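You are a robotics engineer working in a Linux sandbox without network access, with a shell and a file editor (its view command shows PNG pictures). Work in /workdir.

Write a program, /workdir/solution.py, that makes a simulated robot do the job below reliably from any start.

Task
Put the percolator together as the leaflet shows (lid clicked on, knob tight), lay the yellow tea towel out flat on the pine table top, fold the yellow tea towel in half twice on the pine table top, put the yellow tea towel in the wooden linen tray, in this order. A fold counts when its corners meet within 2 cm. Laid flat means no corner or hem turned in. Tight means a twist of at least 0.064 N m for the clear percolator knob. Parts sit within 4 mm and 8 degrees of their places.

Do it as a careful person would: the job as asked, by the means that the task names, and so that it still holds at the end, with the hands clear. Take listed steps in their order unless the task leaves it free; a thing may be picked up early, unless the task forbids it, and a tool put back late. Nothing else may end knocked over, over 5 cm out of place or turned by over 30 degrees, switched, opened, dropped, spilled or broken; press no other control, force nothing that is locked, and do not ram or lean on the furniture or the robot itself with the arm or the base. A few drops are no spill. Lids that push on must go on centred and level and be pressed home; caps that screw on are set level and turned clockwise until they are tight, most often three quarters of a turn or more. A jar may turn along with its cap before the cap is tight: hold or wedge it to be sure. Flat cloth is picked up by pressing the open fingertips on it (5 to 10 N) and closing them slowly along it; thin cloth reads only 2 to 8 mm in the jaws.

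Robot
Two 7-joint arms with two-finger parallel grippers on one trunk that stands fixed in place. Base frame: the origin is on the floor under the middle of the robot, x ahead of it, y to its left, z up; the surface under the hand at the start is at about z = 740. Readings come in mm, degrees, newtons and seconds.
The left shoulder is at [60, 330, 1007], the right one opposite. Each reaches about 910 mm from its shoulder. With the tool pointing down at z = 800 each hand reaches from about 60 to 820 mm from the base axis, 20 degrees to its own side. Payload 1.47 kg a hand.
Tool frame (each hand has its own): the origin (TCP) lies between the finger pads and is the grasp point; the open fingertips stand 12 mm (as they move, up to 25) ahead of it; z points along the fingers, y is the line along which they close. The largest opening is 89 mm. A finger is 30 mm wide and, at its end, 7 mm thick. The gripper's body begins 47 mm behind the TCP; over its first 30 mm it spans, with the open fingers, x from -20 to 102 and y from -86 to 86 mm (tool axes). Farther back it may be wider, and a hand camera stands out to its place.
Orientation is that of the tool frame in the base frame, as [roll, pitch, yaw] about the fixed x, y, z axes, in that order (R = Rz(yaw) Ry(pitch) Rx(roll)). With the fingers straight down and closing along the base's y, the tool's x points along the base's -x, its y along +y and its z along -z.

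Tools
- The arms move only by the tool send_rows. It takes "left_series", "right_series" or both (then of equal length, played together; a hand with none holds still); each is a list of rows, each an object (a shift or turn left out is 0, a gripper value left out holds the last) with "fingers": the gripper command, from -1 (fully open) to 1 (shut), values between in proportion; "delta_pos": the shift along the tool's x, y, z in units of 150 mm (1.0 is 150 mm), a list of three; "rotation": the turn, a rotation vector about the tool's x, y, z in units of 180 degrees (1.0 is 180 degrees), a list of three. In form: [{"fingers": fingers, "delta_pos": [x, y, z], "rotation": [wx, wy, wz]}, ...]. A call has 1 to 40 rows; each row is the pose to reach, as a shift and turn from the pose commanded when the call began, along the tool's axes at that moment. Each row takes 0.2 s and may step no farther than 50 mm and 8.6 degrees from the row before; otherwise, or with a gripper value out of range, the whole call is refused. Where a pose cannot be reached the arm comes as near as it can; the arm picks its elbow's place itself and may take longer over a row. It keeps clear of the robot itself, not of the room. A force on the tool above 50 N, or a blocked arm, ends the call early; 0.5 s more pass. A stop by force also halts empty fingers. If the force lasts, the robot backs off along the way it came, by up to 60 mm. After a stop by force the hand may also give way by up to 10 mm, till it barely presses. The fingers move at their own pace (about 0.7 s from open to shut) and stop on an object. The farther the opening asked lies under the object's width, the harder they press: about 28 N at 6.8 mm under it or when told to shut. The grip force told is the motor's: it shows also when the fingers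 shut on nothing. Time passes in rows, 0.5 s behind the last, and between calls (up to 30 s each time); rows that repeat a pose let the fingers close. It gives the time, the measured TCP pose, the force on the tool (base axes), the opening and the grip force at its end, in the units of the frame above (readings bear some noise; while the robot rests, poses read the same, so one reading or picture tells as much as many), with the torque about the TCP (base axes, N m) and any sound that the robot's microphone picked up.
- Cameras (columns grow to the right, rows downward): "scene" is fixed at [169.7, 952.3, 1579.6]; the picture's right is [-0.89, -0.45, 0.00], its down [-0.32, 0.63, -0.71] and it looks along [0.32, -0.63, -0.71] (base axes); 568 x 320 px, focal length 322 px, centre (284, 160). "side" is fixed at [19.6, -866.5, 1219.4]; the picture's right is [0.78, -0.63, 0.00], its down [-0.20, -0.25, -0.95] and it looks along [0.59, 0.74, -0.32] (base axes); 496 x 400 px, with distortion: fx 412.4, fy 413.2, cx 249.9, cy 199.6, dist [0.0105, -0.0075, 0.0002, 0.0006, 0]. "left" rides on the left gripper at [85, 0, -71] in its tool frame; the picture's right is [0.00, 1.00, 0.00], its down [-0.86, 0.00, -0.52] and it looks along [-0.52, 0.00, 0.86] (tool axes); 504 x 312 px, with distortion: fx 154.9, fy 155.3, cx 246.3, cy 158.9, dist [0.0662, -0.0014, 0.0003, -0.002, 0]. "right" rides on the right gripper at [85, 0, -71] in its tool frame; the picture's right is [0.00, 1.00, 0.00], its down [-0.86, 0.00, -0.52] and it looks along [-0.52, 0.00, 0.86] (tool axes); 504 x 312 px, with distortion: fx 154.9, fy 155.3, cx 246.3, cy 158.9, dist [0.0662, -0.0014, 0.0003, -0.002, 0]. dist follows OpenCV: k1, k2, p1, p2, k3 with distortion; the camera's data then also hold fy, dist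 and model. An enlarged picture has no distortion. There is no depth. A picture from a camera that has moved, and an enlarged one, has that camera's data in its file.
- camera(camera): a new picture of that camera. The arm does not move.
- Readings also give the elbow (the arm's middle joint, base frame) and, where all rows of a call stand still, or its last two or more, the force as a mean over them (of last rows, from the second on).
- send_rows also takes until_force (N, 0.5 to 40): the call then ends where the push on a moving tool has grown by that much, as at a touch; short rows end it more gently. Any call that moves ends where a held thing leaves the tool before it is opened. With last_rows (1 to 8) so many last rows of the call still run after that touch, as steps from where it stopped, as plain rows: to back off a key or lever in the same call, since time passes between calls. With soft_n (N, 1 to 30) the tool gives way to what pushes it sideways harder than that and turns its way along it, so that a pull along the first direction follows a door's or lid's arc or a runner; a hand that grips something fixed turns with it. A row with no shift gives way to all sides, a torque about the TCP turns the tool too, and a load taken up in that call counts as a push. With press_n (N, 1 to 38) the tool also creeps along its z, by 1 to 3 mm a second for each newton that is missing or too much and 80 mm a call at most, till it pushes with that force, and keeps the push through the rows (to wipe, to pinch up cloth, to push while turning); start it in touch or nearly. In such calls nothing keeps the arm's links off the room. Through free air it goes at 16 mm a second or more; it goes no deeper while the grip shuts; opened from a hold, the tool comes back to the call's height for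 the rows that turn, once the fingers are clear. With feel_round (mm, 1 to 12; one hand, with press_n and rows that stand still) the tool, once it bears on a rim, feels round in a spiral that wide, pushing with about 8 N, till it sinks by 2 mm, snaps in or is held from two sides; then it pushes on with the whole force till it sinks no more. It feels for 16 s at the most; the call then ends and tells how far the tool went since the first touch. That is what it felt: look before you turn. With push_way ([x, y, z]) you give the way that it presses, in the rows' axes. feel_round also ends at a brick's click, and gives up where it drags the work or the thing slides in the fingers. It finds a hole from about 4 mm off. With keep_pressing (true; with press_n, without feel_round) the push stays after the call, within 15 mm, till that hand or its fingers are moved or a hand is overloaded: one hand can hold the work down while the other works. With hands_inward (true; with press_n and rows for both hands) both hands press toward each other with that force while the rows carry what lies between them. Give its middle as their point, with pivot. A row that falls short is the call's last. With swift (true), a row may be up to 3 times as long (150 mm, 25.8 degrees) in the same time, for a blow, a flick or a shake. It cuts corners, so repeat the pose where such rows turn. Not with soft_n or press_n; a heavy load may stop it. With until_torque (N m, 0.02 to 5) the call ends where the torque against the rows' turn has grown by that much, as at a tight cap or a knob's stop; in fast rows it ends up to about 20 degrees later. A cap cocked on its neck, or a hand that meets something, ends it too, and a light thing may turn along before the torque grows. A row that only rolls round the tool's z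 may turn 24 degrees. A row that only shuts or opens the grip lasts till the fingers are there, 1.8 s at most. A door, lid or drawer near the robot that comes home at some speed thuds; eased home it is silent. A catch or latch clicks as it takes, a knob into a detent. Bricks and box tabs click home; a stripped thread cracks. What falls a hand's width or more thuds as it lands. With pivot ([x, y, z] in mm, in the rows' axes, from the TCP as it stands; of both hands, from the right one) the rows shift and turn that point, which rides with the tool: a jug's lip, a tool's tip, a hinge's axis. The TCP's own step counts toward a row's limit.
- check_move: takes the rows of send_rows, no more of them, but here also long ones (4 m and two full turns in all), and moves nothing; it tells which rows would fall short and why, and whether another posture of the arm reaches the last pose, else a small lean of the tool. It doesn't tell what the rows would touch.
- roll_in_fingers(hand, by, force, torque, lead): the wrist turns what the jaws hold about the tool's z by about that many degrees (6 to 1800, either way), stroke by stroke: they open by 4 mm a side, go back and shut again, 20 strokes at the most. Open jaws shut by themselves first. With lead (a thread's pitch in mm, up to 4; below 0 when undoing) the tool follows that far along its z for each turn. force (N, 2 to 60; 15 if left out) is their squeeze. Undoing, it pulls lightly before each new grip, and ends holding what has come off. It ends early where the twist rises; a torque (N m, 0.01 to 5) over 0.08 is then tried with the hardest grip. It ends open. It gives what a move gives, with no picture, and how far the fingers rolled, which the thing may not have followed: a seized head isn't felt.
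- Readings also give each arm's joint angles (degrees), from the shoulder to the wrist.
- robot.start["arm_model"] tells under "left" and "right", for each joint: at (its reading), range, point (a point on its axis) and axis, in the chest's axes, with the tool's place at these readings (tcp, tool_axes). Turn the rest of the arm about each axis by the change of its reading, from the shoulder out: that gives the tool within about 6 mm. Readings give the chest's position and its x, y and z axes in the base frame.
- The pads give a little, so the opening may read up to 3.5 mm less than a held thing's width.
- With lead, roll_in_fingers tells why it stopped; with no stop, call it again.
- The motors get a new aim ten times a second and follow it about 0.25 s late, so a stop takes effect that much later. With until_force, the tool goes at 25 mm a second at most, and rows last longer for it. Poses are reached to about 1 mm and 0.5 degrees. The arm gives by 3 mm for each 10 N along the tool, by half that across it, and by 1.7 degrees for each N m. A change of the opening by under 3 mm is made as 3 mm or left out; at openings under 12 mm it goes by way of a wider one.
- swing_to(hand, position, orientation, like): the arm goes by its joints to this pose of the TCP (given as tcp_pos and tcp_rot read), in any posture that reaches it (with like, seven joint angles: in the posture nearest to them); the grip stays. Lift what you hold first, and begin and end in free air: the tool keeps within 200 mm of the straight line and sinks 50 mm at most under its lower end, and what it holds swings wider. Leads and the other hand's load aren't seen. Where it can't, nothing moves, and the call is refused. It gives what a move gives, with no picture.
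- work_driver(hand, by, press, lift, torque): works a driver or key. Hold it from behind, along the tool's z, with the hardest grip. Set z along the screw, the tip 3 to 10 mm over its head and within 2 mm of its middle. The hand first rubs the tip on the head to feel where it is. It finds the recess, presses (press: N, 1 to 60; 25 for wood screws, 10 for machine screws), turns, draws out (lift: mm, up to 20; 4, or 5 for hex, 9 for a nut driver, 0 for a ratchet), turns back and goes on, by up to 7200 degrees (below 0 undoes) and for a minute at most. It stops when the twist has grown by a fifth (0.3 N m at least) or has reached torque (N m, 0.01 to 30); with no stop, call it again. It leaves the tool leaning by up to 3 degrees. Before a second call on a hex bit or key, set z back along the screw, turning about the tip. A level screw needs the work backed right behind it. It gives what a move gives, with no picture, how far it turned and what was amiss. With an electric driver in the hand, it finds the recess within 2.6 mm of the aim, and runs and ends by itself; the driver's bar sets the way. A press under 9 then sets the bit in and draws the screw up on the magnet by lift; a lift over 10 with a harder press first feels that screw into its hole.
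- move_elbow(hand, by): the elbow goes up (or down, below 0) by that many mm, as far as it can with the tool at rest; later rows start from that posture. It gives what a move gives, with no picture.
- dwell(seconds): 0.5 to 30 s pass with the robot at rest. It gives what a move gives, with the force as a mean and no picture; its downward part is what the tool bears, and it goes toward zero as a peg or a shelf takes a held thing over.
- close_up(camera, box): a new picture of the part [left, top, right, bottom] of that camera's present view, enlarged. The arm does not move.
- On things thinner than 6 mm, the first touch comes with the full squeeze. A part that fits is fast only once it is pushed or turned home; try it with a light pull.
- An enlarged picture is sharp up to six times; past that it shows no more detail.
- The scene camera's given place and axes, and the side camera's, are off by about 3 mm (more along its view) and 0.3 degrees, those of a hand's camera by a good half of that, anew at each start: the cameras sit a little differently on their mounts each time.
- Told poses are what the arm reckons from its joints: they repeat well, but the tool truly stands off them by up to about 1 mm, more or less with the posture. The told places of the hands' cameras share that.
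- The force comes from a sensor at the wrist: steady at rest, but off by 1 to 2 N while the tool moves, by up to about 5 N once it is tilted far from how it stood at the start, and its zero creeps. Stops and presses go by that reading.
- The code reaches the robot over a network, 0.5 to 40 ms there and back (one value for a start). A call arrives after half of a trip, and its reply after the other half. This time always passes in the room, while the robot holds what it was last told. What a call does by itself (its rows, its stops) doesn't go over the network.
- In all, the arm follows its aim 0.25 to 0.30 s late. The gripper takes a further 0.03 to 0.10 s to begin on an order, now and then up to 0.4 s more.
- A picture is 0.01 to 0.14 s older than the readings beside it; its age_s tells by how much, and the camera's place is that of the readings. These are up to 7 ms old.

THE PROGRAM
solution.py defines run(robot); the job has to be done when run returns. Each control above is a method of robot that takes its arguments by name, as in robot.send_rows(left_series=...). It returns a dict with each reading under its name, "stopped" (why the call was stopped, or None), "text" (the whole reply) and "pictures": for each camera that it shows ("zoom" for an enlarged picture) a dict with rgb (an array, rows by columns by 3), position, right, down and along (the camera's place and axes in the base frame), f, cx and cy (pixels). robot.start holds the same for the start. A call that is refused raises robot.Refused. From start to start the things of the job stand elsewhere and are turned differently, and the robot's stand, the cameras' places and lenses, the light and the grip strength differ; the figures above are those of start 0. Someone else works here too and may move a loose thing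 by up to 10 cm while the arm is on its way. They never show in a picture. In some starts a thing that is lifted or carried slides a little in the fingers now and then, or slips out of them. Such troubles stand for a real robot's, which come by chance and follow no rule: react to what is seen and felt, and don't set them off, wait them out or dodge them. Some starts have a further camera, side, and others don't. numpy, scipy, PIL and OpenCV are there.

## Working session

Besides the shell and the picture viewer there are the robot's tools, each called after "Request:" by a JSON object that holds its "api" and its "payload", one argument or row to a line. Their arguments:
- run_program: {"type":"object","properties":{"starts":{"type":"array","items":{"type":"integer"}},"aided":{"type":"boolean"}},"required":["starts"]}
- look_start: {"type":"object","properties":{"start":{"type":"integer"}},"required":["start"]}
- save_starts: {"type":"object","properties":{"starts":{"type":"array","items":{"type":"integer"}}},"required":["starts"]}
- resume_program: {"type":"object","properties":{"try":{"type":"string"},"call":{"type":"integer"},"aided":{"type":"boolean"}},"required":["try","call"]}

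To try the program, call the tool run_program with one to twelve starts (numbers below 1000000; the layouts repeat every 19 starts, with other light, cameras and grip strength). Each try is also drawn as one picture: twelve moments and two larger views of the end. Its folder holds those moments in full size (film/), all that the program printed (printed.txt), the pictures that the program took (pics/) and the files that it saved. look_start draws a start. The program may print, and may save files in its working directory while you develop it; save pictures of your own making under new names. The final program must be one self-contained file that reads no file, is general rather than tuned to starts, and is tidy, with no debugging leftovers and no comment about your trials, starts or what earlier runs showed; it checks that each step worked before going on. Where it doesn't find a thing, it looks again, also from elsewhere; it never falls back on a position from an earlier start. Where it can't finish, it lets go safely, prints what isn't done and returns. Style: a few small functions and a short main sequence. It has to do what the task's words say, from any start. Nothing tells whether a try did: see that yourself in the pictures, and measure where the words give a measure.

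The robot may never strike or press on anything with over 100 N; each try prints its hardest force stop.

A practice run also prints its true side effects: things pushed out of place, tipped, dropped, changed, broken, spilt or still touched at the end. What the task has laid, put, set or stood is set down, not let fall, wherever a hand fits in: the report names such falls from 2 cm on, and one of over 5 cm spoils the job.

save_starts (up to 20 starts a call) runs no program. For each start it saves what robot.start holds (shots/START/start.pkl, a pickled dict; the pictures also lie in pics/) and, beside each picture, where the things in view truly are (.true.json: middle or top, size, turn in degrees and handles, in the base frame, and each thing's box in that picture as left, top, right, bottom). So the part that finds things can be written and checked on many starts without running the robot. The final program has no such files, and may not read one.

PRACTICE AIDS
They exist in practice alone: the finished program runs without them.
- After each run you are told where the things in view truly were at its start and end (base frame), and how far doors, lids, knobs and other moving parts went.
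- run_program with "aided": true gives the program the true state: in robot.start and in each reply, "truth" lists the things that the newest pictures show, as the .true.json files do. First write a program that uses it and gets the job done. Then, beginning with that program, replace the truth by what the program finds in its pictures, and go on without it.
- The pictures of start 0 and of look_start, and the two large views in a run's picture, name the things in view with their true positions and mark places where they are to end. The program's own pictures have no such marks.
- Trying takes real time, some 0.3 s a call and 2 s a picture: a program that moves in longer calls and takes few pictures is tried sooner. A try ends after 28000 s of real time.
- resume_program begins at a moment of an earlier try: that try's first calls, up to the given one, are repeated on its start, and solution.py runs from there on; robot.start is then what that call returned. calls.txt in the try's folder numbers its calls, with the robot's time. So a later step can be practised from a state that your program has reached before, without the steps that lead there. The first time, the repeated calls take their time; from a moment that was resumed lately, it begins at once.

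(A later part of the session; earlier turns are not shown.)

```bash
cd /workdir; cat dev/p6_towel.py; cat dev/e55.py
```

```text
# ---------------------------------------------------------------- handling the towel

BITE = 38.0    # how much of a hem the jaws take in
STACK = 5.3    # how high four layers stand under a fingertip
Spot = collections.namedtuple("Spot", "pose gap shift")


def level_spot(point, yaw, gap):
    return Spot(pose(point, TABLE + fingertip(gap), yaw), gap, np.zeros(2))


def top_spot(tip):
    """A grip of the top layer alone, a little way in from a pointed place."""
    return level_spot(tip.point + 48 * toward(tip.inward), tip.inward + 90, 44.0)


def edge_spot(point, inward, bite, thickness=1.3):
    """A grip of an edge: one finger holds the cloth down, the other comes along the table and scoops it up."""
    gap, way = bite + 7.0, toward(inward)
    tilt = thickness / (gap + 7)
    middle = point + (bite - gap / 2 - tilt * fingertip(gap)) * way
    return Spot(pose(middle, TABLE + fingertip(gap), inward + 90, np.degrees(tilt) * way), gap, (gap / 2 - 1) * way)


def tip_spot(sight, tip, inward):
    """A grip of a pointed place: of a flat corner by the hem that lies across `inward`, else across the point."""
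    if sight.squareness(tip) > 0.4:
        swing = 45.0 if wrap(inward - tip.inward) > 0 else -45.0
        return edge_spot(tip.point + 17 * toward(tip.inward - swing), tip.inward + swing, BITE)
    middle = tip.point + 24 * toward(tip.inward)
    steps = np.arange(-40.0, 41.0)
    across = toward(tip.inward + 90)
    covered = steps[sight.at(sight.mask, middle + steps[:, None] * across)]
    low, high = (covered.min(), covered.max()) if len(covered) else (0.0, 0.0)
    return level_spot(middle + (low + high) / 2 * across, tip.inward, float(np.clip(high - low + 8, 46, 70)))


def hem_spot(sight, tip, other, inward, pinned):
    """A grip of a hem's end; where that end is folded up, of the top layer alone at the first place wide enough."""
    along, way = unit(other.point - tip.point), toward(inward)
    runs = np.arange(30.0, 135.0, 5.0)
    runs = runs[sight.at(sight.mask, tip.point + (runs[:, None] - 15) * along + 58 * way)]
    if len(runs) and (pinned and norm(other.point - tip.point) < LONG - 20
                      or sight.share < 0.85 and (runs[0] > 40 or sight.squareness(tip) < 0.4)):
        return level_spot(tip.point + max(runs[0], 70.0) * along + 29 * way, inward + 90, 44.0)
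    return tip_spot(sight, tip, inward)


def scoop_pose(point, inward, yaw, gap):
    """The inner fingertip bears on the folded towel at this point, and the outer one on the table beside it."""
    tilt, way, ahead = min(np.arcsin(STACK / (gap + 7)), np.radians(13)), toward(inward), fingertip(gap)
    return pose(point - (ahead * np.sin(tilt) + gap / 2 * np.cos(tilt)) * way,
                TABLE + ahead * np.cos(tilt) + (gap / 2 + 7) * np.sin(tilt), yaw, np.degrees(tilt) * way)


def pair(middle, height, span, angle=90.0, lean=0.0, spin=0.0):
    """Poses for hands that hold a line of the towel between them; a spin of 180 turns their cameras outward."""
    return {h: pose(middle + SIDE[h] * span / 2 * toward(angle), TABLE + height, angle - 90 + SIDE[h] * (90 + spin),
                    lean * toward(angle - 90)) for h in HANDS}


def leaning(arms, xy, height, turn):
    """A pose on the second fold's arc, with the fingers pointing along the cloth as far as the reach allows."""
    for lean in np.linspace(min(35, turn / 2), 0, 15):
        place = pose(xy, TABLE + height, -90 - turn, lean * toward(-turn))
        if norm(xy - 247 * axes_of(place)[:2, 2] - arms.shoulder["right"]) < 693:
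            break
    return place


class Towel:
    """Both hands' work on the towel, within the clear part of the table from `low` to `high`."""

    def __init__(self, arms, tray, low, high):
        self.arms, self.tray, self.low, self.high = arms, tray, np.array(low, float), np.array(high, float)
        self.mid = np.array([self.low[0] + 200.0, max(self.high[1] - 270.0, (self.high[1] + self.low[1]) / 2 + 10)])
        self.near_hem = max(self.low[0] + 15.0, min(self.high[0] - 372.0, 290.0))
        self.lane, self.level_yaw, self.tried, self.thicker = self.mid[1], {}, [], None

    def usable(self, hand, xy, yaw):
        """The nearest yaw that the wrist can take there."""
        return self.arms.yaw_for(hand, xy, np.clip(self.arms.wrist(hand, xy, yaw), -165.0, 165.0))

    def sight(self, low, high):
        plan = Plan([self.arms.picture("left", patch(low, high, TABLE))], low, high, TABLE + 2)
        return Sight(plan, (plan.xy > self.low + 2).all(-1) & (plan.xy[..., 0] < self.high[0] - 2))

    def look(self, across=0.0, closely=True):
        xy = np.array([self.mid[0] + 10.0, max(self.mid[1] + across, -40.0)])
        self.arms.travel({"left": pose(xy, TABLE + 380, self.usable("left", xy, 0.0), (-8, 0))}, TABLE + 260, gap=OPEN)
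        sight = self.sight(self.low - [10, 20], self.high + [10, 60])
        if closely:
            sight = self.sight(np.floor(sight.outline.min(0) - 40), np.ceil(sight.outline.max(0) + 40))
        draw(self, sight)  #DBG
        return sight

    def cramp(self, hand, spot):
        """By how much the hand at this spot would be short of room or of reach."""
        place, ahead, across = spot.pose[:2], toward(spot.pose[3]), toward(spot.pose[3] + 90)
        fingers = np.array([place + a * ahead + b * across * (spot.gap / 2 + 7) for a in (-15, 15) for b in (-1, 1)])
        body = np.array([place + a * ahead + b * across for a in (-102, 20) for b in (-70, 70)])
        radius = norm(place - self.arms.shoulder[hand])
        return max(0.0, self.low[1] + 25 - fingers[:, 1].min(), fingers[:, 1].max() - self.high[1] + 14,
                   self.low[0] + 5 - place[0], fingers[:, 0].max() - self.high[0] + 3,
                   *(body.max(0) - self.high - [40, 70]), radius - 675, 214 - radius,
                   abs(self.arms.wrist(hand, place, spot.pose[3])) - 168)

    def facing(self, hand, spot, span):
        """The spot, turned so that the wrist can later point the cloth's `span` at the other hand."""
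        turn = wrap(-90.0 * SIDE[hand] - span)
        best = min((spot._replace(pose=turned(spot.pose, 180.0 * k)) for k in range(-4, 5)),
                   key=lambda s: 50 * self.cramp(hand, s) + abs(SIDE[hand] * (s.pose[3] + turn) - 60.0))
        self.level_yaw[hand] = best.pose[3] + turn
        return best

    def touch_down(self, spots, press):
        """Set the fingertips on their spots."""
        arms = self.arms
        mark(spots)  #DBG
        if arms.travel({h: raised(s.pose, 70) for h, s in spots.items()}, TABLE + 200):
            raise Failed("the towel is out of reach")
        for hand, spot in spots.items():
            arms.fingers([hand], spot.gap)
        arms.move({h: raised(s.pose, 45) for h, s in spots.items()}, speed=100)
        arms.move({h: raised(s.pose, 2) for h, s in spots.items()}, speed=25, until_force=press)
        arms.fingers(spots, [None] * 4, press_n=press)
        if max(arms.place(h)[2] - s.pose[2] for h, s in spots.items()) > 22:
            raise Failed("something is in the way of the fingers")

    def pinch(self, spots):
        arms = self.arms
        self.tried += [spot.pose[:2] for spot in spots.values()]
        self.touch_down(spots, 7)
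        gaps = {h: s.gap for h, s in spots.items()}
        for _ in range(8):
            if not arms.work_fingers({h: (gaps[h], 0.0, s.shift * gaps[h] / s.gap) for h, s in spots.items()}, 7):
                break
            gaps = {h: arms.gap(h) for h in spots}
        say(arms, 'shut', *spots)  #DBG
        self.carry({h: raised(arms.aim[h], 20) for h in spots}, speed=60)
        if min(arms.gap(h) for h in spots) < 1.3:
            raise Failed("the grip of the towel is too slight")

    def holds(self, hand):
        return 0.8 < self.arms.gap(hand) < 18

    def carry(self, ways, speed=130.0):
        if self.arms.move(ways, speed=speed):
            raise Failed("the towel could not be carried on")
        if not all(self.holds(h) for h in ways):
            raise Failed("the towel is not in the hand")

    def smooth_out(self, way, apart=np.zeros(2)):
        """Let go, and stroke the pinched-up ends out along this way without touching what lies flat."""
        arms = self.arms
        arms.fingers(HANDS, 21.0)
        ends = {h: shifted(arms.aim[h], 42 * way) for h in HANDS}
        arms.move({h: [end, shifted(raised(end, 70), SIDE[h] * apart)] for h, end in ends.items()}, speed=80)

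    def let_go(self, across=None):
        """Set down whatever the hands hold, on the clear part of the table."""
        arms = self.arms
        for hand in sorted(HANDS, key=lambda h: self.holds(h) * arms.aim[h][2]):
            place = arms.aim[hand]
            if self.holds(hand) and place[2] > TABLE + 70:
                xy = np.array([self.mid[0] + 60, self.mid[1] + 150 * SIDE[hand] if across is None else across])
                yaw = self.usable(hand, xy, place[3])
                before = pose(xy - [60, 40 * SIDE[hand]], max(place[2], TABLE + 110), yaw)
                arms.move({hand: [before, pose(xy, TABLE + 90, yaw)]}, speed=150)
                arms.move({hand: pose(xy, TABLE + 45, yaw)}, speed=25, until_force=5)
            arms.fingers([hand], max(50.0, arms.gap(hand)))
            arms.move({hand: raised(arms.aim[hand], 60)})
            park(arms, hand)

    # ---- spreading

    def trail(self, lift):
        """Let the towel hang from the right hand, then draw it over the table: its lowest corner comes last."""
        arms = self.arms

        def at(across, height, lean):
            xy = self.mid + [0, across]
            return pose(xy, TABLE + height, self.usable("right", xy, -30.0), lean * unit(xy - arms.shoulder["right"]))

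        self.carry({"right": [raised(arms.aim["right"], lift), at(190, 570, 55)]}, speed=200)
        arms.wait(1.0)
        self.carry({"right": [at(170, 520, 48), at(-130, 270, 0), at(-250, 230, 0)]})

    def abreast(self, x, height, width, lean=0.0):
        """Poses for the hands side by side."""
        places = {h: np.array([x, self.lane + SIDE[h] * width / 2]) for h in HANDS}
        return {h: pose(xy, TABLE + height, self.usable(h, xy, self.level_yaw[h]), (lean, 0))
                for h, xy in places.items()}

    def carry_both(self, stands, speed=130.0):
        self.carry({h: [poses[h] for poses in stands] for h in HANDS}, speed)

    def carry_abreast(self, *stations):
        self.carry_both([self.abreast(*station) for station in stations])

    def stretch(self, most):
        """Lift the towel between the hands and draw it taut; returns how far apart they get."""
        arms, x = self.arms, self.low[0] + 170.0
        width = min(norm(arms.place("left") - arms.place("right")), 280.0)
        self.carry({h: raised(arms.aim[h], max(0.0, TABLE + 120 - arms.aim[h][2])) for h in HANDS})
        self.carry_abreast((x, 400, width))
        arms.move(self.abreast(x, 400, most), speed=25, until_force=2.0)
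        width, self.thicker = norm(arms.place("left") - arms.place("right")), max(HANDS, key=arms.gap)
        log('WIDTH', round(width), arms.gap('left'), arms.gap('right'), arms.force('left'), [round(arms.aim[h][3]) for h in HANDS])  #DBG
        return width

    def lay(self, width, length):
        """Draw the hanging towel over the table's front edge, and down flat behind it."""
        edge, end = self.low[0], self.near_hem + length
        self.carry_abreast((edge - 25, 380, width, -22), (edge - 25, length - 35, width, -22), (edge + 140, 130, width),
                           (end - 40, 50, width), (end, 31, width))
        if length > 280: probe(self.arms, 'lay', *HANDS, r=50)  #DBG
        self.smooth_out(toward(0))

    def hem_spots(self, sight, pinning):
        """Grips for the ends of the likeliest long hem that the hands can get at, if there is one."""
        for score, left, right, inward in sight.long_hems():
            spots = {hand: self.facing(hand, hem_spot(sight, tip, other, inward, hand == pinning),
                                       heading(other.point - tip.point))
                     for hand, tip, other in (("left", left, right), ("right", right, left))}
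            log('HEM', round(score, 2), [(round(s.gap), round(self.cramp(h, s))) for h, s in spots.items()]) if score > 0.55 else 0  #DBG
            if score > 0.55 and max(self.cramp(h, s) for h, s in spots.items()) < 4:
                overhang = [norm(spots[h].pose[:2] - tip.point) - 25 for h, tip in zip(HANDS, (left, right))]
                self.lane = self.mid[1] + np.maximum(0.0, overhang) @ [-0.9, 0.45]
                return spots
        return None

    def first_spot(self, sight, layered):
        """Where to take the towel to let it hang: best by one of its own corners."""
        middle = sight.outline.mean(0)
        choices = [(-9.0, level_spot(middle, 0.0, 60.0), 0.0)]
        for tip in sight.tips:
            worth = sight.squareness(tip) + norm(tip.point - middle) / 100
            choices += [(worth, tip_spot(sight, tip, tip.inward + turn), tip.inward) for turn in (-45, 45)]
            choices += [(worth - (-0.5 if layered else 0.5), top_spot(tip), tip.inward)]

        def promise(choice):
            spot = self.facing("right", *choice[1:])
            used = sum(norm(spot.pose[:2] - earlier) < 30 for earlier in self.tried[-3:])
            return choice[0] - 2 * used - self.cramp("right", spot) - 10 * bool(self.cramp("right", spot))

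        return self.facing("right", *max(choices, key=promise)[1:])

    def lay_by_diagonal(self, first, lift=120.0):
        """Hang the towel from this spot, take the corner that trails, and lay it down from these two."""
        arms, self.lane = self.arms, self.mid[1]
        park(arms, "left")
        self.pinch({"right": first})
        self.trail(lift)
        sight = self.look(110, closely=False)
        tip = max(sight.tips, key=lambda t: t.point[1])
        log('TRAIL', round(tip.point[1] - arms.place("right")[1]), round(sight.squareness(tip), 1))  #DBG
        spot = self.facing("left", tip_spot(sight, tip, tip.inward + 45 * np.sign(wrap(-90 - tip.inward))), tip.inward)
        if tip.point[1] < arms.place("right")[1] + 270 or self.cramp("left", spot):
            park(arms, "left")
            down = shifted(raised(arms.aim["right"], -180), (0, 10))
            arms.move({"right": down}, speed=130)
            raise Failed("the towel trails too short")
        self.pinch({"left": spot})
        self.lay(self.stretch(500.0) - 20, 260)

    def take_out(self):
        """Draw the towel out of the linen tray."""
        park(self.arms, "left")
        view, middle = self.tray.find(), self.tray.middle
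        plan = Plan([view], middle - 175, middle + 175, TABLE + 12)
        cloth = plan.xy[towel_mask(plan, plan.seen) & (np.linalg.norm(plan.xy - middle, axis=2) < 100)]
        if len(cloth) < 2000:
            raise Failed("the towel was not found")
        spot = level_spot(middle + np.clip(cloth.mean(0) - middle, -55, 55), 0.0, 50.0)
        self.lay_by_diagonal(self.facing("right", spot._replace(pose=raised(spot.pose, 10)), 0.0), lift=300.0)

    def seek(self):
        """The towel on the table, or None if it doesn't show from any side."""
        for across in (0.0, 120.0):
            with contextlib.suppress(Failed):
                return self.look(across)

    def lies_flat(self, sight, slack):
        ends = sight.corners[:, 1]
        return (sight.is_box(LONG, SHORT - 3, slack + 2) and sight.hems_show(slack + 3) and sight.missing.max() < slack
                and self.low[1] + 20 < ends.min() and ends.max() < self.high[1] - 15)

    def brush_corners(self, sight):
        """Stroke out the corners that are turned in on an otherwise open towel; returns whether it did any."""
        arms, brushed = self.arms, False

        def strain(hand, spot):
            return (50 * self.cramp(hand, spot) + abs(arms.wrist(hand, spot.pose, spot.pose[3]))
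                    + norm(spot.pose[:2] - arms.shoulder[hand]))

        for corner in sight.corners[sight.missing > 12]:
            way = unit(corner - sight.corners.mean(0))
            ends = [Spot(pose(corner - 12 * way, TABLE + 29, heading(way) + 90 + 180 * k), 0.0, None)
                    for k in range(-2, 3)]
            hand, end = min(itertools.product(HANDS, ends), key=lambda choice: strain(*choice))
            log('   brush?', hand, end.pose, round(self.cramp(hand, end)))  #DBG
            if self.cramp(hand, end) < 6:
                log('BRUSH', hand, end.pose)  #DBG
                park(arms, "left")
                start = shifted(end.pose, -55 * way)
                arms.travel({hand: raised(start, 20)}, TABLE + 200, gap=0)
                arms.move({hand: raised(start, -4)}, speed=25, until_force=2)
                lift = arms.place(hand)[2] + 2.5 - start[2]
                arms.move({hand: [raised(start, lift), raised(end.pose, lift)]}, speed=40)
                arms.fingers([hand], [None] * 6, press_n=6)
                arms.move({hand: raised(end.pose, 60)}, speed=60)
                park(arms, hand)
                brushed = True
        return brushed

    def spread(self, sight, before, by_corner):
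        """One round of spreading; returns whether it went by a long hem.

        `before` is the share that lay open before the last round, if that went by a long hem."""
        layered = by_corner or before and sight.share < 0.68
        spots = None if layered else self.hem_spots(sight, self.thicker if sight.share < before + 0.02 else None)
        if spots:
            self.pinch(spots)
            self.lay(self.stretch(LONG) - 6, SHORT - BITE)
        else:
            self.lay_by_diagonal(self.first_spot(sight, layered))
        return bool(spots)

    def lay_flat(self, folded):
        """Spread it out, round after round, till it lies flat and square; returns that sight of it."""
        before, slack, mishaps = 0.0, 10.0, 0
        for count in range(40):
            try:
                sight = self.seek()
                if sight and sight.is_box(LONG, SHORT, 45) and self.brush_corners(sight):
                    sight = self.look()
                if not sight:
                    self.take_out()
                elif self.lies_flat(sight, slack):
                    return sight
                else:
                    slack += 0.8 * (sight.share > 0.95)
                    before = sight.share * self.spread(sight, before, folded and not count or mishaps % 3 == 2)
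                mishaps = 0
            except Failed:
                log('TROUBLE', _sys.exc_info()[1])  #DBG
                before, mishaps = 0.0, mishaps + 1
                self.let_go()
            park(self.arms, "right", "left")
        raise Failed("the towel would not lie flat")

    # ---- folding

    def fold_once(self, sight):
        """Lift the towel by the middles of its short hems, so that it hangs double, and lay it down so."""
        arms, edge = self.arms, self.low[0]
        right, left = (sight.halfway(*hem) for hem in sight.hems()[1::2])
        middle, span, angle = (left + right) / 2 + [1.5, 0], norm(left - right) - 38, heading(left - right)
        self.pinch({h: Spot(p, 48.0, np.zeros(2)) for h, p in pair(middle, fingertip(48), span, angle).items()})

        across, last = max(min(self.high[1] - 255, -125), self.low[1] + 228), max(475 - edge, 230)

        def at(run, height, lean=0.0):
            return pair(np.array([edge + run, across]), height, span - 2, lean=lean)

        self.carry_both([pair(middle, 215, span - 2, angle), at(-30, 215, -22)])
        arms.wait(1.0)
        self.carry_both([at(-30, 145, -22), at(90, 95), at(last - 40, 48), at(last, 31)], 100)
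        probe(arms, 'half')  #DBG
        ends = arms.aim["left"][:2], arms.aim["right"][:2]
        arms.fingers(["left"], 24)
        arms.fingers(["right"], 16)
        arms.move({"left": raised(arms.aim["left"], 40)}, speed=60)
        return ends

    def fold_again(self, left, right):
        """Lead the crease's right end, which is still between the fingers, in an arc onto its left end."""
        arms = self.arms
        outline = self.look(80).outline
        log('HALF', round(np.ptp(outline[outline[:, 1] > left[1] - 120, 0])))  #DBG
        if abs(np.ptp(outline[outline[:, 1] > left[1] - 120, 0]) - SHORT / 2) > 25:
            raise Failed("the first fold is uneven")
        park(arms, "left")
        arms.fingers(["right"], [0, 0])
        middle, radius = (left + right) / 2, norm(left - right) / 2
        stations = [(middle + np.sqrt(radius ** 2 - (height - 31) ** 2) * toward(-90 - turn), height, turn)
                    for turn, height in ((12, 62), (35, 90), (62, 105), (90, 110), (118, 105), (145, 88), (168, 62))]
        way = [leaning(arms, xy, height, turn) for xy, height, turn in stations + [(left + [6, 0], 45, 180)]]
        short = max(6.0, 39.5 - norm(way[-1][4:]))  # an upright hand leaves the top layers farther back
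        log('LEAN', *[round(norm(p[4:])) for p in way[-3:]])  #DBG
        self.carry({"right": way + [pose(left - [short, 0], TABLE + 37, -270)]}, speed=100)
        arms.fingers(["right"], 24)
        arms.move({"right": raised(arms.aim["right"], 40)}, speed=60)
        park(arms, "right")

    def smooth(self, sight):
        """Hold the fold down at its open end, and stroke the top layers taut toward the loose corners."""
        arms = self.arms
        loose, fold, closed, _ = sight.corners
        along, back = unit(loose - fold), unit(closed - fold)
        tips = {"right": pose(fold + 10 * along + 17 * back, TABLE + 31, heading(back), 5 * along),
                "left": pose(loose - 42 * along + 28 * back, TABLE + 31, heading(back) + 180, -5 * along)}
        arms.travel({"left": raised(tips["left"], 35), "right": shifted(raised(tips["right"], 26), -22 * along)},
                    TABLE + 200, gap=0)
        arms.move({"right": raised(tips["right"], 4)}, speed=25)
        for hand, press in (("right", 8.0), ("left", 1.5), ("left", 1.5)):
            arms.move({hand: raised(tips[hand], 2)}, speed=25, until_force=press)
            arms.fingers([hand], [None] * 5, press_n=press)
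            if hand == "left":
                arms.move({hand: shifted(arms.aim[hand], 18 * along)}, speed=15, press_n=press)
                arms.move({hand: [raised(arms.aim[hand], 30), raised(tips[hand], 35)]}, speed=60)
                probe(arms, 'stroke')  #DBG
        arms.move({"right": raised(arms.aim["right"], 45)}, speed=60)
        park(arms, "right")

    def pat(self, sight, floor, tray=None):
        """Press the loose corners down with shut fingers."""
        arms = self.arms
        loose, fold, _, crease = sight.corners
        along, back = unit(fold - loose), unit(crease - loose)
        for run, depth in ((14, 9), (5, -1)):
            xy = loose + run * along + depth * back
            xy = tray.off_the_walls(xy) if tray else xy
            tip = pose(xy, floor + 28, arms.easy_yaw("right", xy, heading(along), 180, wrist=-60.0))
            arms.travel({"right": raised(tip, 40)}, TABLE + 130, gap=0)
            arms.move({"right": tip}, speed=25, until_force=4)
            arms.fingers(["right"], [None] * 6, press_n=15)
            arms.move({"right": raised(tip, 40)}, speed=60)
        park(arms, "right")

    def in_quarters(self, look, slack):
        """A sight that shows the towel in quarters, with nothing short and nothing sticking out."""
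        for across in (0.0, 70.0, -50.0):
            with contextlib.suppress(Failed):
                sight = look(across)
                if sight.is_box(LONG / 2, SHORT / 2 + 2, slack):
                    park(self.arms, "left")
                    return sight
        raise Failed("the folded towel's corners do not meet")

    def fold_twice(self, sight, slack):
        """Returns the sight of the folded towel."""
        log('FOLD1', self.arms.now['t'])  #DBG
        park(self.arms, "left")
        self.fold_again(*self.fold_once(sight))
        probe(self.arms, 'folded')  #DBG
        self.smooth(self.in_quarters(self.look, 30))
        probe(self.arms, 'smoothed')  #DBG
        self.pat(self.in_quarters(self.look, slack + 8), TABLE)
        probe(self.arms, 'patted')  #DBG
        return self.in_quarters(self.look, slack + 0.5)

    # ---- putting it away

    def scoop(self, sight):
        """Take all four layers at both ends of the crease."""
        arms = self.arms
        _, _, right, left = sight.corners
        along = unit(left - right)
        inward, gaps = heading(along) + 90, np.r_[np.linspace(60, 14, 12), 5, 5, 5]
        points = {"left": left - 26 * along + 52 * toward(inward), "right": right + 26 * along + 52 * toward(inward)}
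        strokes = {h: np.array([scoop_pose(points[h], inward, inward - 180 + 270 * SIDE[h], gap) for gap in gaps])
                   for h in HANDS}
        for hand in HANDS:
            arms.swing(hand, shifted(raised(strokes[hand][0], 260), 50 * SIDE[hand] * along))
        self.touch_down({h: Spot(strokes[h][0], gaps[0], np.zeros(2)) for h in HANDS}, 24)
        for stroke in strokes.values():
            stroke[:, 2] -= 0.3 * fingertip(gaps)
        for first, last in ((0, 4), (4, 8), (8, 15)):
            steps = np.minimum(np.arange(first, last) + 1, len(gaps) - 1)
            arms.call("send_rows", HANDS, press_n=24, **{
                h + "_series": arms.rows(h, raised(stroke[steps], arms.aim[h][2] - stroke[first, 2]),
                                         np.where(gaps < 13, 0.0, gaps)[first:last]) for h, stroke in strokes.items()})
        arms.call("send_rows", HANDS, **{
            h + "_series": arms.rows(h, [raised(arms.aim[h], dz) for dz in (10, 20, 30, 30)], [None] * 4)
            for h in HANDS})
        log('LIFT', *[arms.gap(h) for h in HANDS])  #DBG

    def put_in(self, sight, middle, yaw):
        """Let the folded towel hang by its crease, and draw it over the tray's near wall and down inside."""
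        arms = self.arms
        self.scoop(sight)
        left, right = arms.aim["left"][:2], arms.aim["right"][:2]
        start, span, angle = (left + right) / 2, norm(left - right), heading(left - right)
        wall = middle - 4 * toward(yaw) - TRAY_WIDTH / 2 * toward(yaw - 90)

        def at(run, height, lean=0.0):
            return pair(wall + run * toward(yaw - 90), height, span, yaw, lean, 180)

        self.carry_both([pair(start - [run, 0], height, span, angle, 0, 180) for run, height in ((40, 120), (100, 200))]
                        + [at(-52, 230, -22)], 110)
        arms.wait(1.0)
        self.carry_both([at(-52, 172, -22), at(20, 162), at(70, 120), at(130, 75), at(165, 42), at(165, 38)], 90)
        arms.fingers(HANDS, [21, 30, 40])
        arms.move({h: [raised(arms.aim[h], 55), shifted(raised(arms.aim[h], 110), (0, 70 * SIDE[h]))] for h in HANDS},
                  speed=80)

    def look_in(self, across):
        """The towel in the tray, seen from as straight above as the left hand gets."""
        arms, middle = self.arms, self.tray.middle
        out = unit(middle - arms.shoulder["left"])
        stand = middle - 120 * out + across * toward(heading(out) + 90)
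        arms.travel({"left": pose(stand, TABLE + 300, heading(out) + 180, 25 * out)}, TABLE + 260, gap=OPEN)
        low, high = np.floor(middle - 175), np.floor(middle + 175)
        plan = Plan([arms.picture("left", patch(low, high, TABLE))], low, high, TABLE + 12)
        sight = Sight(plan, plan.seen)
        draw(self, sight)  #DBG
        return sight

    def stow(self, sight, slack):
        """Slide the linen tray up beside the folded towel, and lay that in."""
        arms, tray = self.arms, self.tray
        tray.slide(np.array([410.0, sight.corners[:, 1].min() - 25 - TRAY_LENGTH / 2]), 90.0)
        sight = self.in_quarters(self.look, slack + 8)
        try:
            self.put_in(sight, tray.middle, tray.yaw)
        except Failed:
            self.let_go(sight.corners[:, 1].mean())
            raise
        park(arms, "right", "left")
        probe(arms, 'in')  #DBG
        self.pat(self.in_quarters(self.look_in, slack + 4), TABLE + 6, tray)
        probe(arms, 'end')  #DBG
        self.in_quarters(self.look_in, slack)

def low_views(self, sight):
    arms, corner = self.arms, sight.corners[2]
    middle, way, inward = sight.hems()[1]
    back = toward(heading(inward) + 15)
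    park(arms, "left")
    out = []
    for run in (215, 150):
        r = arms.travel({"right": pose(corner + run * back, TABLE + 85, heading(back) - 180, -25 * back)}, TABLE + (200 if run > 200 else 0), gap=OPEN)
        low, high = np.floor(corner - [130, 90]), np.floor(corner + [60, 70])
        v = arms.picture("right", patch(low, high, TABLE)); out.append(v.__dict__)
        if r: log('LOWVIEW', r)
    c = true_corners(arms); _N[0] += 1
    _pickle.dump(dict(views=out, corners=sight.corners, true=c, zone=np.r_[self.low, self.high]), open(f'v{_N[0]:02d}.pkl', 'wb'))
    park(arms, "right")
    return c[np.argmin(np.linalg.norm(c[:, :2] - corner, axis=1)), 2] - 741
_lies_flat = Towel.lies_flat
_SEEN = []
def lies_flat(self, sight, slack):
    if not sight.is_box(LONG, SHORT, 30): return False
    ok = _lies_flat(self, sight, slack)
    z = low_views(self, sight); _SEEN.append(z); log('RISE', z, ok)
    if len(_SEEN) >= 4: raise SystemExit
    return False
Towel.lies_flat = lies_flat
_call = Arms.call
def _capped(self, *a, **k):
    if getattr(self, 'now', {}).get('t', 0) > 640: log('TROUBLE time cap reached'); raise SystemExit
    return _call(self, *a, **k)
Arms.call = _capped
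```

```bash
cd /workdir; cat dev/p4_towel_see.py; cat dev/p8_main.py; cat dev/p2_view.py
```

```text
# ---------------------------------------------------------------- seeing the towel

LONG, SHORT, CHECK = 435.0, 340.0, 21.0
Tip = collections.namedtuple("Tip", "point inward angle")


def local_mean(values, where, reach):
    """The mean of the values round each cell, over the marked cells alone."""
    where = where.astype(np.float32)
    total, weight = 1e-6 * np.median(values[where > 0]), 1e-6
    for width, share in ((reach, 1.0), (3 * reach, 0.01)):
        total = total + share * cv2.GaussianBlur(values * where, (0, 0), width)
        weight = weight + share * cv2.GaussianBlur(where, (0, 0), width)
    return total / weight


def sharpness(lab, wood):
    """How much the colour changes at each cell, measured against the grain of the wood."""
    slopes = np.dstack(np.gradient(lab, axis=(0, 1)))
    for _ in range(3):
        spread = np.cov(slopes[wood].T) + 0.008 * np.eye(6)
        sharp = np.sqrt(np.einsum("...i,ij,...j", slopes, np.linalg.inv(spread), slopes, optimize=True))
        wood = wood & (sharp < 4.5)
    return sharp


def towel_mask(plan, allowed):
    """Where the plan shows the towel: what lies round its yellow squares and is walled off from the wood."""
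    lab = lab_of(plan.rgb)
    light, red, yellow = np.moveaxis(lab, -1, 0)
    usable = morph(plan.seen & allowed, cv2.MORPH_ERODE, 1)
    woody = usable & (red > np.percentile(red[usable], 80))
    red0, yellow0 = np.median(red[woody]), np.median(yellow[woody])
    gold = usable & (yellow > yellow0 + max(11.0, 0.4 * (np.percentile(yellow[usable], 99.7) - yellow0)))
    gold = morph(gold & (red < 0.3 * yellow), cv2.MORPH_OPEN, 2)
    far = ndimage.distance_transform_edt(~gold)
    bare = usable & (far > 30) & (yellow > 0.4 * yellow0) & (red > 0.4 * red0)
    if not gold.any() or bare.sum() < 500:
        return gold
    walls = morph(sharpness(lab, bare) > 6.0, cv2.MORPH_CLOSE, 1)
    rooms, _ = ndimage.label(~walls & usable & ~morph(gold, cv2.MORPH_CLOSE, 17))
    wood = np.isin(rooms, rooms[(bare & (far > 38) | (far > 65)) & (rooms > 0)])
    light0, red0, yellow0 = (local_mean(c, wood & (yellow > 0.3 * yellow0), 8) for c in (light, red, yellow))
    shade = (light < light0 - 2) & (red * yellow0 > (red0 + 1) * yellow)
    mask = morph(usable & (far < 65) & ~wood & ~shade & (red > -0.3 * yellow - 6), cv2.MORPH_OPEN, 2)
    mask = largest(morph(ndimage.binary_fill_holes(morph(mask, cv2.MORPH_CLOSE, 3)), cv2.MORPH_OPEN, 3), gold)
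    return morph(morph(mask, cv2.MORPH_CLOSE, 11), cv2.MORPH_ERODE, 1)


def tips_of(outline, arm=32):
    """The outline's pointed places."""
    back, ahead = np.roll(outline, arm, 0) - outline, np.roll(outline, -arm, 0) - outline
    angle = (np.degrees(np.arctan2(back[:, 1], back[:, 0]) - np.arctan2(ahead[:, 1], ahead[:, 0]))) % 360
    tips = []
    for i in np.flatnonzero((angle == ndimage.minimum_filter1d(angle, arm + 1, mode="wrap")) & (angle < 140)):
        sides = [outline[(i + way * np.arange(7, arm + 12)) % len(outline)] for way in (1, -1)]
        ways = [unit(s[len(s) // 2:].mean(0) - s[:len(s) // 2].mean(0)) for s in sides]
        point, opening = outline[i], (heading(ways[1]) - heading(ways[0])) % 360
        if 50 < opening < 130:
            run = np.linalg.solve(np.c_[ways[0], -ways[1]], sides[1].mean(0) - sides[0].mean(0))
            meeting = sides[0].mean(0) + run[0] * ways[0]
            point = meeting if norm(meeting - point) < 9 else point
        tips.append(Tip(point, heading(ways[0]) + opening / 2, opening))
    return tips


def corners_of(outline):
    """Where the outline's four sides meet: near left, near right, far right, far left."""
    box = cv2.boxPoints(cv2.minAreaRect(outline.astype(np.float32)))
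    box = box[np.argsort([(heading(p - box.mean(0)) - 90) % 360 for p in box])]
    lines = []
    for a, b in zip(box, np.roll(box, -1, 0)):
        along, inward = ((outline - a) @ toward(heading(b - a) + turn) for turn in (0, 90))
        side = outline[(np.abs(along / norm(b - a) - 0.5) < 0.38) & (inward < 35)]
        if len(side) < 30:
            return box
        dx, dy, x, y = cv2.fitLine(side.astype(np.float32), cv2.DIST_HUBER, 0, 0.01, 0.01).ravel()
        lines.append([-dy, dx, dx * y - dy * x])
    pairs = np.stack([np.roll(lines, 1, 0), lines], 1)
    return np.linalg.solve(pairs[..., :2], pairs[..., 2:])[..., 0]


class Sight:
    """The towel as it lies: its outline, its tips, and the way its checks run."""

    def __init__(self, plan, allowed):
        self.plan, self.mask = plan, towel_mask(plan, allowed)
        if self.mask.sum() < 3000:
            raise Failed("the towel was not found")
        self.share = self.mask.sum() / (LONG * SHORT)
        self.outline = plan.outline(self.mask)
        self.corners = corners_of(self.outline)
        self.missing = np.linalg.norm(self.outline[:, None] - self.corners, axis=2).min(0)
        inside = allowed & plan.seen
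        inside[[0, -1]] = inside[:, [0, -1]] = False
        inside = morph(inside, cv2.MORPH_ERODE, 4)
        self.tips = [tip for tip in tips_of(self.outline) if self.at(inside, tip.point)]
        self.yellow = lab_of(plan.rgb, 1.5)[..., 2]
        down, across = np.gradient(self.yellow)
        slope = (down + 1j * across) * morph(self.mask, cv2.MORPH_ERODE, 4)
        fourfold = slope ** 4 / (np.abs(slope) ** 2 + 1e-9)
        fourfold = ndimage.gaussian_filter(fourfold.real, 9) + 1j * ndimage.gaussian_filter(fourfold.imag, 9)
        self.grain = self.mask * fourfold / (np.abs(fourfold) + 1e-12)

    def at(self, field, points):
        cells = np.clip(np.rint(points - self.plan.low).astype(int), 0, np.array(field.shape) - 1)
        return field[cells[..., 0], cells[..., 1]]

    def span(self, point, way, reach=260.0):
        """Where the towel begins and ends along a line through this point."""
        steps = np.arange(-reach, reach + 1)
        covered = steps[self.at(self.mask, point + steps[:, None] * way)]
        return (covered.min(), covered.max()) if len(covered) else (0.0, 0.0)

    def hems(self):
        """For each side, from the near one on: its middle, the way along it and the way into the cloth."""
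        return [((a + b) / 2, unit(b - a), toward(heading(b - a) + 90))
                for a, b in zip(self.corners, np.roll(self.corners, -1, 0))]

    def halfway(self, middle, way, inward):
        """A short hem's true middle, which lies on a border between two rows of checks."""
        middle = middle + np.mean(self.span(middle + 45 * inward, way)) * way
        steps = np.arange(0.5 - 2 * CHECK, 2 * CHECK)
        strip = middle + steps[:, None, None] * way + np.arange(8, 44)[:, None] * inward
        wave = self.at(self.yellow, strip).mean(1) @ np.exp(1j * np.pi * steps / CHECK)
        return middle + CHECK * wrap(np.angle(wave) / np.pi + 0.5, 1.0) * way

    def with_grain(self, points, direction):
        """1 where the checks at these points run along this direction, -1 where they run aslant."""
        return float(np.mean(self.at(self.grain, points) * np.exp(-4j * np.radians(direction))).real)

    def squareness(self, tip):
        """How much a tip looks like one of the towel's own corners, up to 1."""
        return self.with_grain(tip.point + 28 * toward(tip.inward), tip.inward + 45) - abs(tip.angle - 90) / 45

    def is_box(self, width, depth, slack):
        """Whether it lies square before the robot with this size, nothing missing and nothing sticking out."""
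        sides = np.roll(self.corners, -1, 0) - self.corners
        sizes = np.linalg.norm(sides, axis=1) - [width, depth, width, depth]
        askew = max(abs(wrap(heading(side), 90.0)) for side in sides)
        shape = self.corners.astype(np.float32)
        stray = max(abs(cv2.pointPolygonTest(shape, point.tolist(), True)) for point in self.outline[::3])
        missing = self.missing.max()
        log('   box', width, depth, 'sizes', sizes, 'askew', round(askew), 'stray', round(stray, 1), 'missing', round(missing, 1)) if np.abs(sizes).max() < 50 else 0  #DBG
        return max(np.abs(sizes).max(), stray, missing) < slack and askew < 15

    def hems_show(self, slack):
        """Whether it is of full size close to each hem, so that no end of one is turned under."""
        spans = [np.ptp(self.span(middle + 20 * inward, way)) for middle, way, inward in self.hems()]
        log('   spans', np.subtract(spans, [LONG, SHORT] * 2), 'missing', self.missing)  #DBG
        return min(np.subtract(spans, [LONG, SHORT] * 2)) > -slack

    def long_hems(self):
        """Pairs of tips that a long hem on top seems to join: (score, left tip, right tip, way into the cloth)."""
        found = []
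        for a, b in itertools.permutations(self.tips, 2):
            run = b.point - a.point
            if run[1] < 0 and 350 < norm(run) < 460:
                normal = toward(heading(run) + 90)
                normal *= np.sign(normal @ (toward(a.inward) + toward(b.inward)))
                strip = a.point + np.linspace(0.12, 0.88, 30)[:, None] * run + 24 * normal
                ends = sum(max(0.0, self.squareness(tip)) for tip in (a, b))
                found.append((self.with_grain(strip, heading(run)) - abs(norm(run) - LONG) / 400 + 0.1 * ends,
                              a, b, heading(normal)))
        return sorted(found, key=lambda hem: -hem[0])




# ---------------------------------------------------------------- the job

ATTEMPTS = 7


def fold_away(towel, report):
    """Lay the towel flat, fold it and put it in the tray; where the folds come out badly, begin anew."""
    for attempt in range(ATTEMPTS):
        slack = 12.5 + 0.7 * attempt
        report("lay the towel flat")
        sight = towel.lay_flat(folded=attempt > 0)
        try:
            report("fold it twice")
            sight = towel.fold_twice(sight, slack)
            report("put it in the linen tray")
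            return towel.stow(sight, slack)
        except Failed:
            log('TROUBLE', _sys.exc_info()[1])  #DBG
            towel.let_go()
            towel.tray.slide(*towel.tray.aside)
    raise Failed("the towel's corners would not meet")


def withdraw(arms):
    """Open the fingers and take both hands clear."""
    for hand in HANDS:
        with contextlib.suppress(Failed):
            arms.fingers([hand], min(OPEN, arms.gap(hand) + 20))
            arms.move({hand: raised(arms.aim[hand], 45)}, speed=120)
            park(arms, hand)


def run(robot):
    robot = Spy(robot)  #DBG
    steps = ["put the percolator together", "lay the towel flat", "fold it twice", "put it in the linen tray",
             "slide that tray back to its place"]
    begun = [steps[0]]
    arms = Arms(robot)
    try:
        pot = assemble_percolator(arms)
        begun.append(steps[1])
        tray, low, high = make_room(arms, pot)
        log('ZONE', np.r_[low, high], arms.now['t'])  #DBG
        fold_away(Towel(arms, tray, low, high), begun.append)
        begun.append(steps[4])
        tray.slide(*tray.home)
        probe(arms, 'home'); log('DONE', arms.now['t'])  #DBG
    except Failed as trouble:
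        withdraw(arms)
        print(f"Stopped: {trouble}. Not done: {'; '.join(steps[steps.index(begun[-1]):])}.")
# ---------------------------------------------------------------- pictures

class View:
    """A picture with its camera."""

    def __init__(self, picture, shift):
        self.rgb = picture["rgb"]
        self.eye = np.array(picture["position"], float) + shift
        self.axes = np.array([picture["right"], picture["down"], picture["along"]], float)
        self.focal = np.array([picture["f"], picture.get("fy", picture["f"])], float)
        self.centre = np.array([picture["cx"], picture["cy"]], float)
        self.dist = np.array(picture.get("dist", np.zeros(5)), float)
        self.size = np.array(self.rgb.shape[1::-1])

    def project(self, points):
        local = (np.asarray(points, float) - self.eye) @ self.axes.T
        depth = np.maximum(local[..., 2], 1e-3)
        x, y = local[..., 0] / depth, local[..., 1] / depth
        k1, k2, p1, p2, _ = self.dist
        r2 = np.minimum(x * x + y * y, 9.0)
        gain = 1 + k1 * r2 + k2 * r2 * r2
        bent = np.stack([x * gain + 2 * p1 * x * y + p2 * (r2 + 2 * x * x),
                         y * gain + p1 * (r2 + 2 * y * y) + 2 * p2 * x * y], -1)
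        return bent * self.focal + self.centre - 0.5

    def rays(self, pixels):
        flat = (np.asarray(pixels, float).reshape(-1, 1, 2) + 0.5 - self.centre) / self.focal
        flat = cv2.undistortPoints(flat, np.eye(3), self.dist).reshape(-1, 2)
        return np.c_[flat, np.ones(len(flat))] @ self.axes

    def on_level(self, pixels, z):
        rays = self.rays(pixels)
        return self.eye + rays * ((z - self.eye[2]) / rays[:, 2:])

    def box_round(self, points):
        """The part of the picture that holds these points."""
        pixels = self.project(points).reshape(-1, 2)
        low = np.clip(pixels.min(0), 0, self.size - 30)
        return [int(round(edge)) for edge in np.r_[low, np.clip(pixels.max(0), low + 30, self.size)]]


def patch(low, high, z):
    return np.array([[x, y, z] for x in (low[0], high[0]) for y in (low[1], high[1])])


def circle(middle, radius):
    return middle + np.c_[radius * toward(np.arange(0, 360, 30)).T, np.zeros(12)]


def lab_of(rgb, blur=0.8):
    """Lightness, redness and yellowness."""
    return cv2.cvtColor(cv2.GaussianBlur(rgb.astype(np.float32) / 255.0, (0, 0), blur), cv2.COLOR_RGB2Lab)


def disc(radius):
    size = 2 * int(round(radius)) + 1
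    return cv2.getStructuringElement(cv2.MORPH_ELLIPSE, (size, size))


def morph(mask, how, radius):
    return cv2.morphologyEx(mask.astype(np.uint8), how, disc(radius)) > 0


def largest(mask, weight=None):
    labels, count = ndimage.label(mask)
    if not count:
        return mask
    return labels == 1 + np.argmax(ndimage.sum(mask if weight is None else weight, labels, range(1, count + 1)))


class Plan:
    """What some views show of a level, drawn from above; rows run along x, columns along y."""

    def __init__(self, views, low, high, z, cell=1.0):
        self.low, self.cell = np.array(low, float), cell
        self.xy = np.stack(np.meshgrid(*[np.arange(a, b, cell) for a, b in zip(low, high)], indexing="ij"), -1)
        points = np.dstack([self.xy, np.full(self.xy.shape[:2], z)])
        self.rgb = np.zeros(self.xy.shape[:2] + (3,), np.uint8)
        self.seen = np.zeros(self.xy.shape[:2], bool)
        for view in views:
            pixels = view.project(points).astype(np.float32)
            inside = ((pixels >= 0) & (pixels <= view.size - 1)).all(-1)
            self.rgb[inside] = cv2.remap(view.rgb, pixels, None, cv2.INTER_LINEAR)[inside]
            self.seen |= inside

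    def outline(self, mask):
        """The mask's border, anticlockwise, a point for each millimetre."""
        loops, _ = cv2.findContours(mask.astype(np.uint8), cv2.RETR_EXTERNAL, cv2.CHAIN_APPROX_NONE)
        loop = max(loops, key=len)[:, 0, ::-1] * self.cell + self.low
        loop = ndimage.gaussian_filter1d(loop, 1.5, axis=0, mode="wrap")
        if cv2.contourArea(loop.astype(np.float32), oriented=True) < 0:
            loop = loop[::-1]
        run = np.r_[0, np.cumsum(np.linalg.norm(np.diff(loop, axis=0), axis=1))]
        return np.stack([np.interp(np.arange(0, run[-1]), run, c) for c in loop.T], -1)
```

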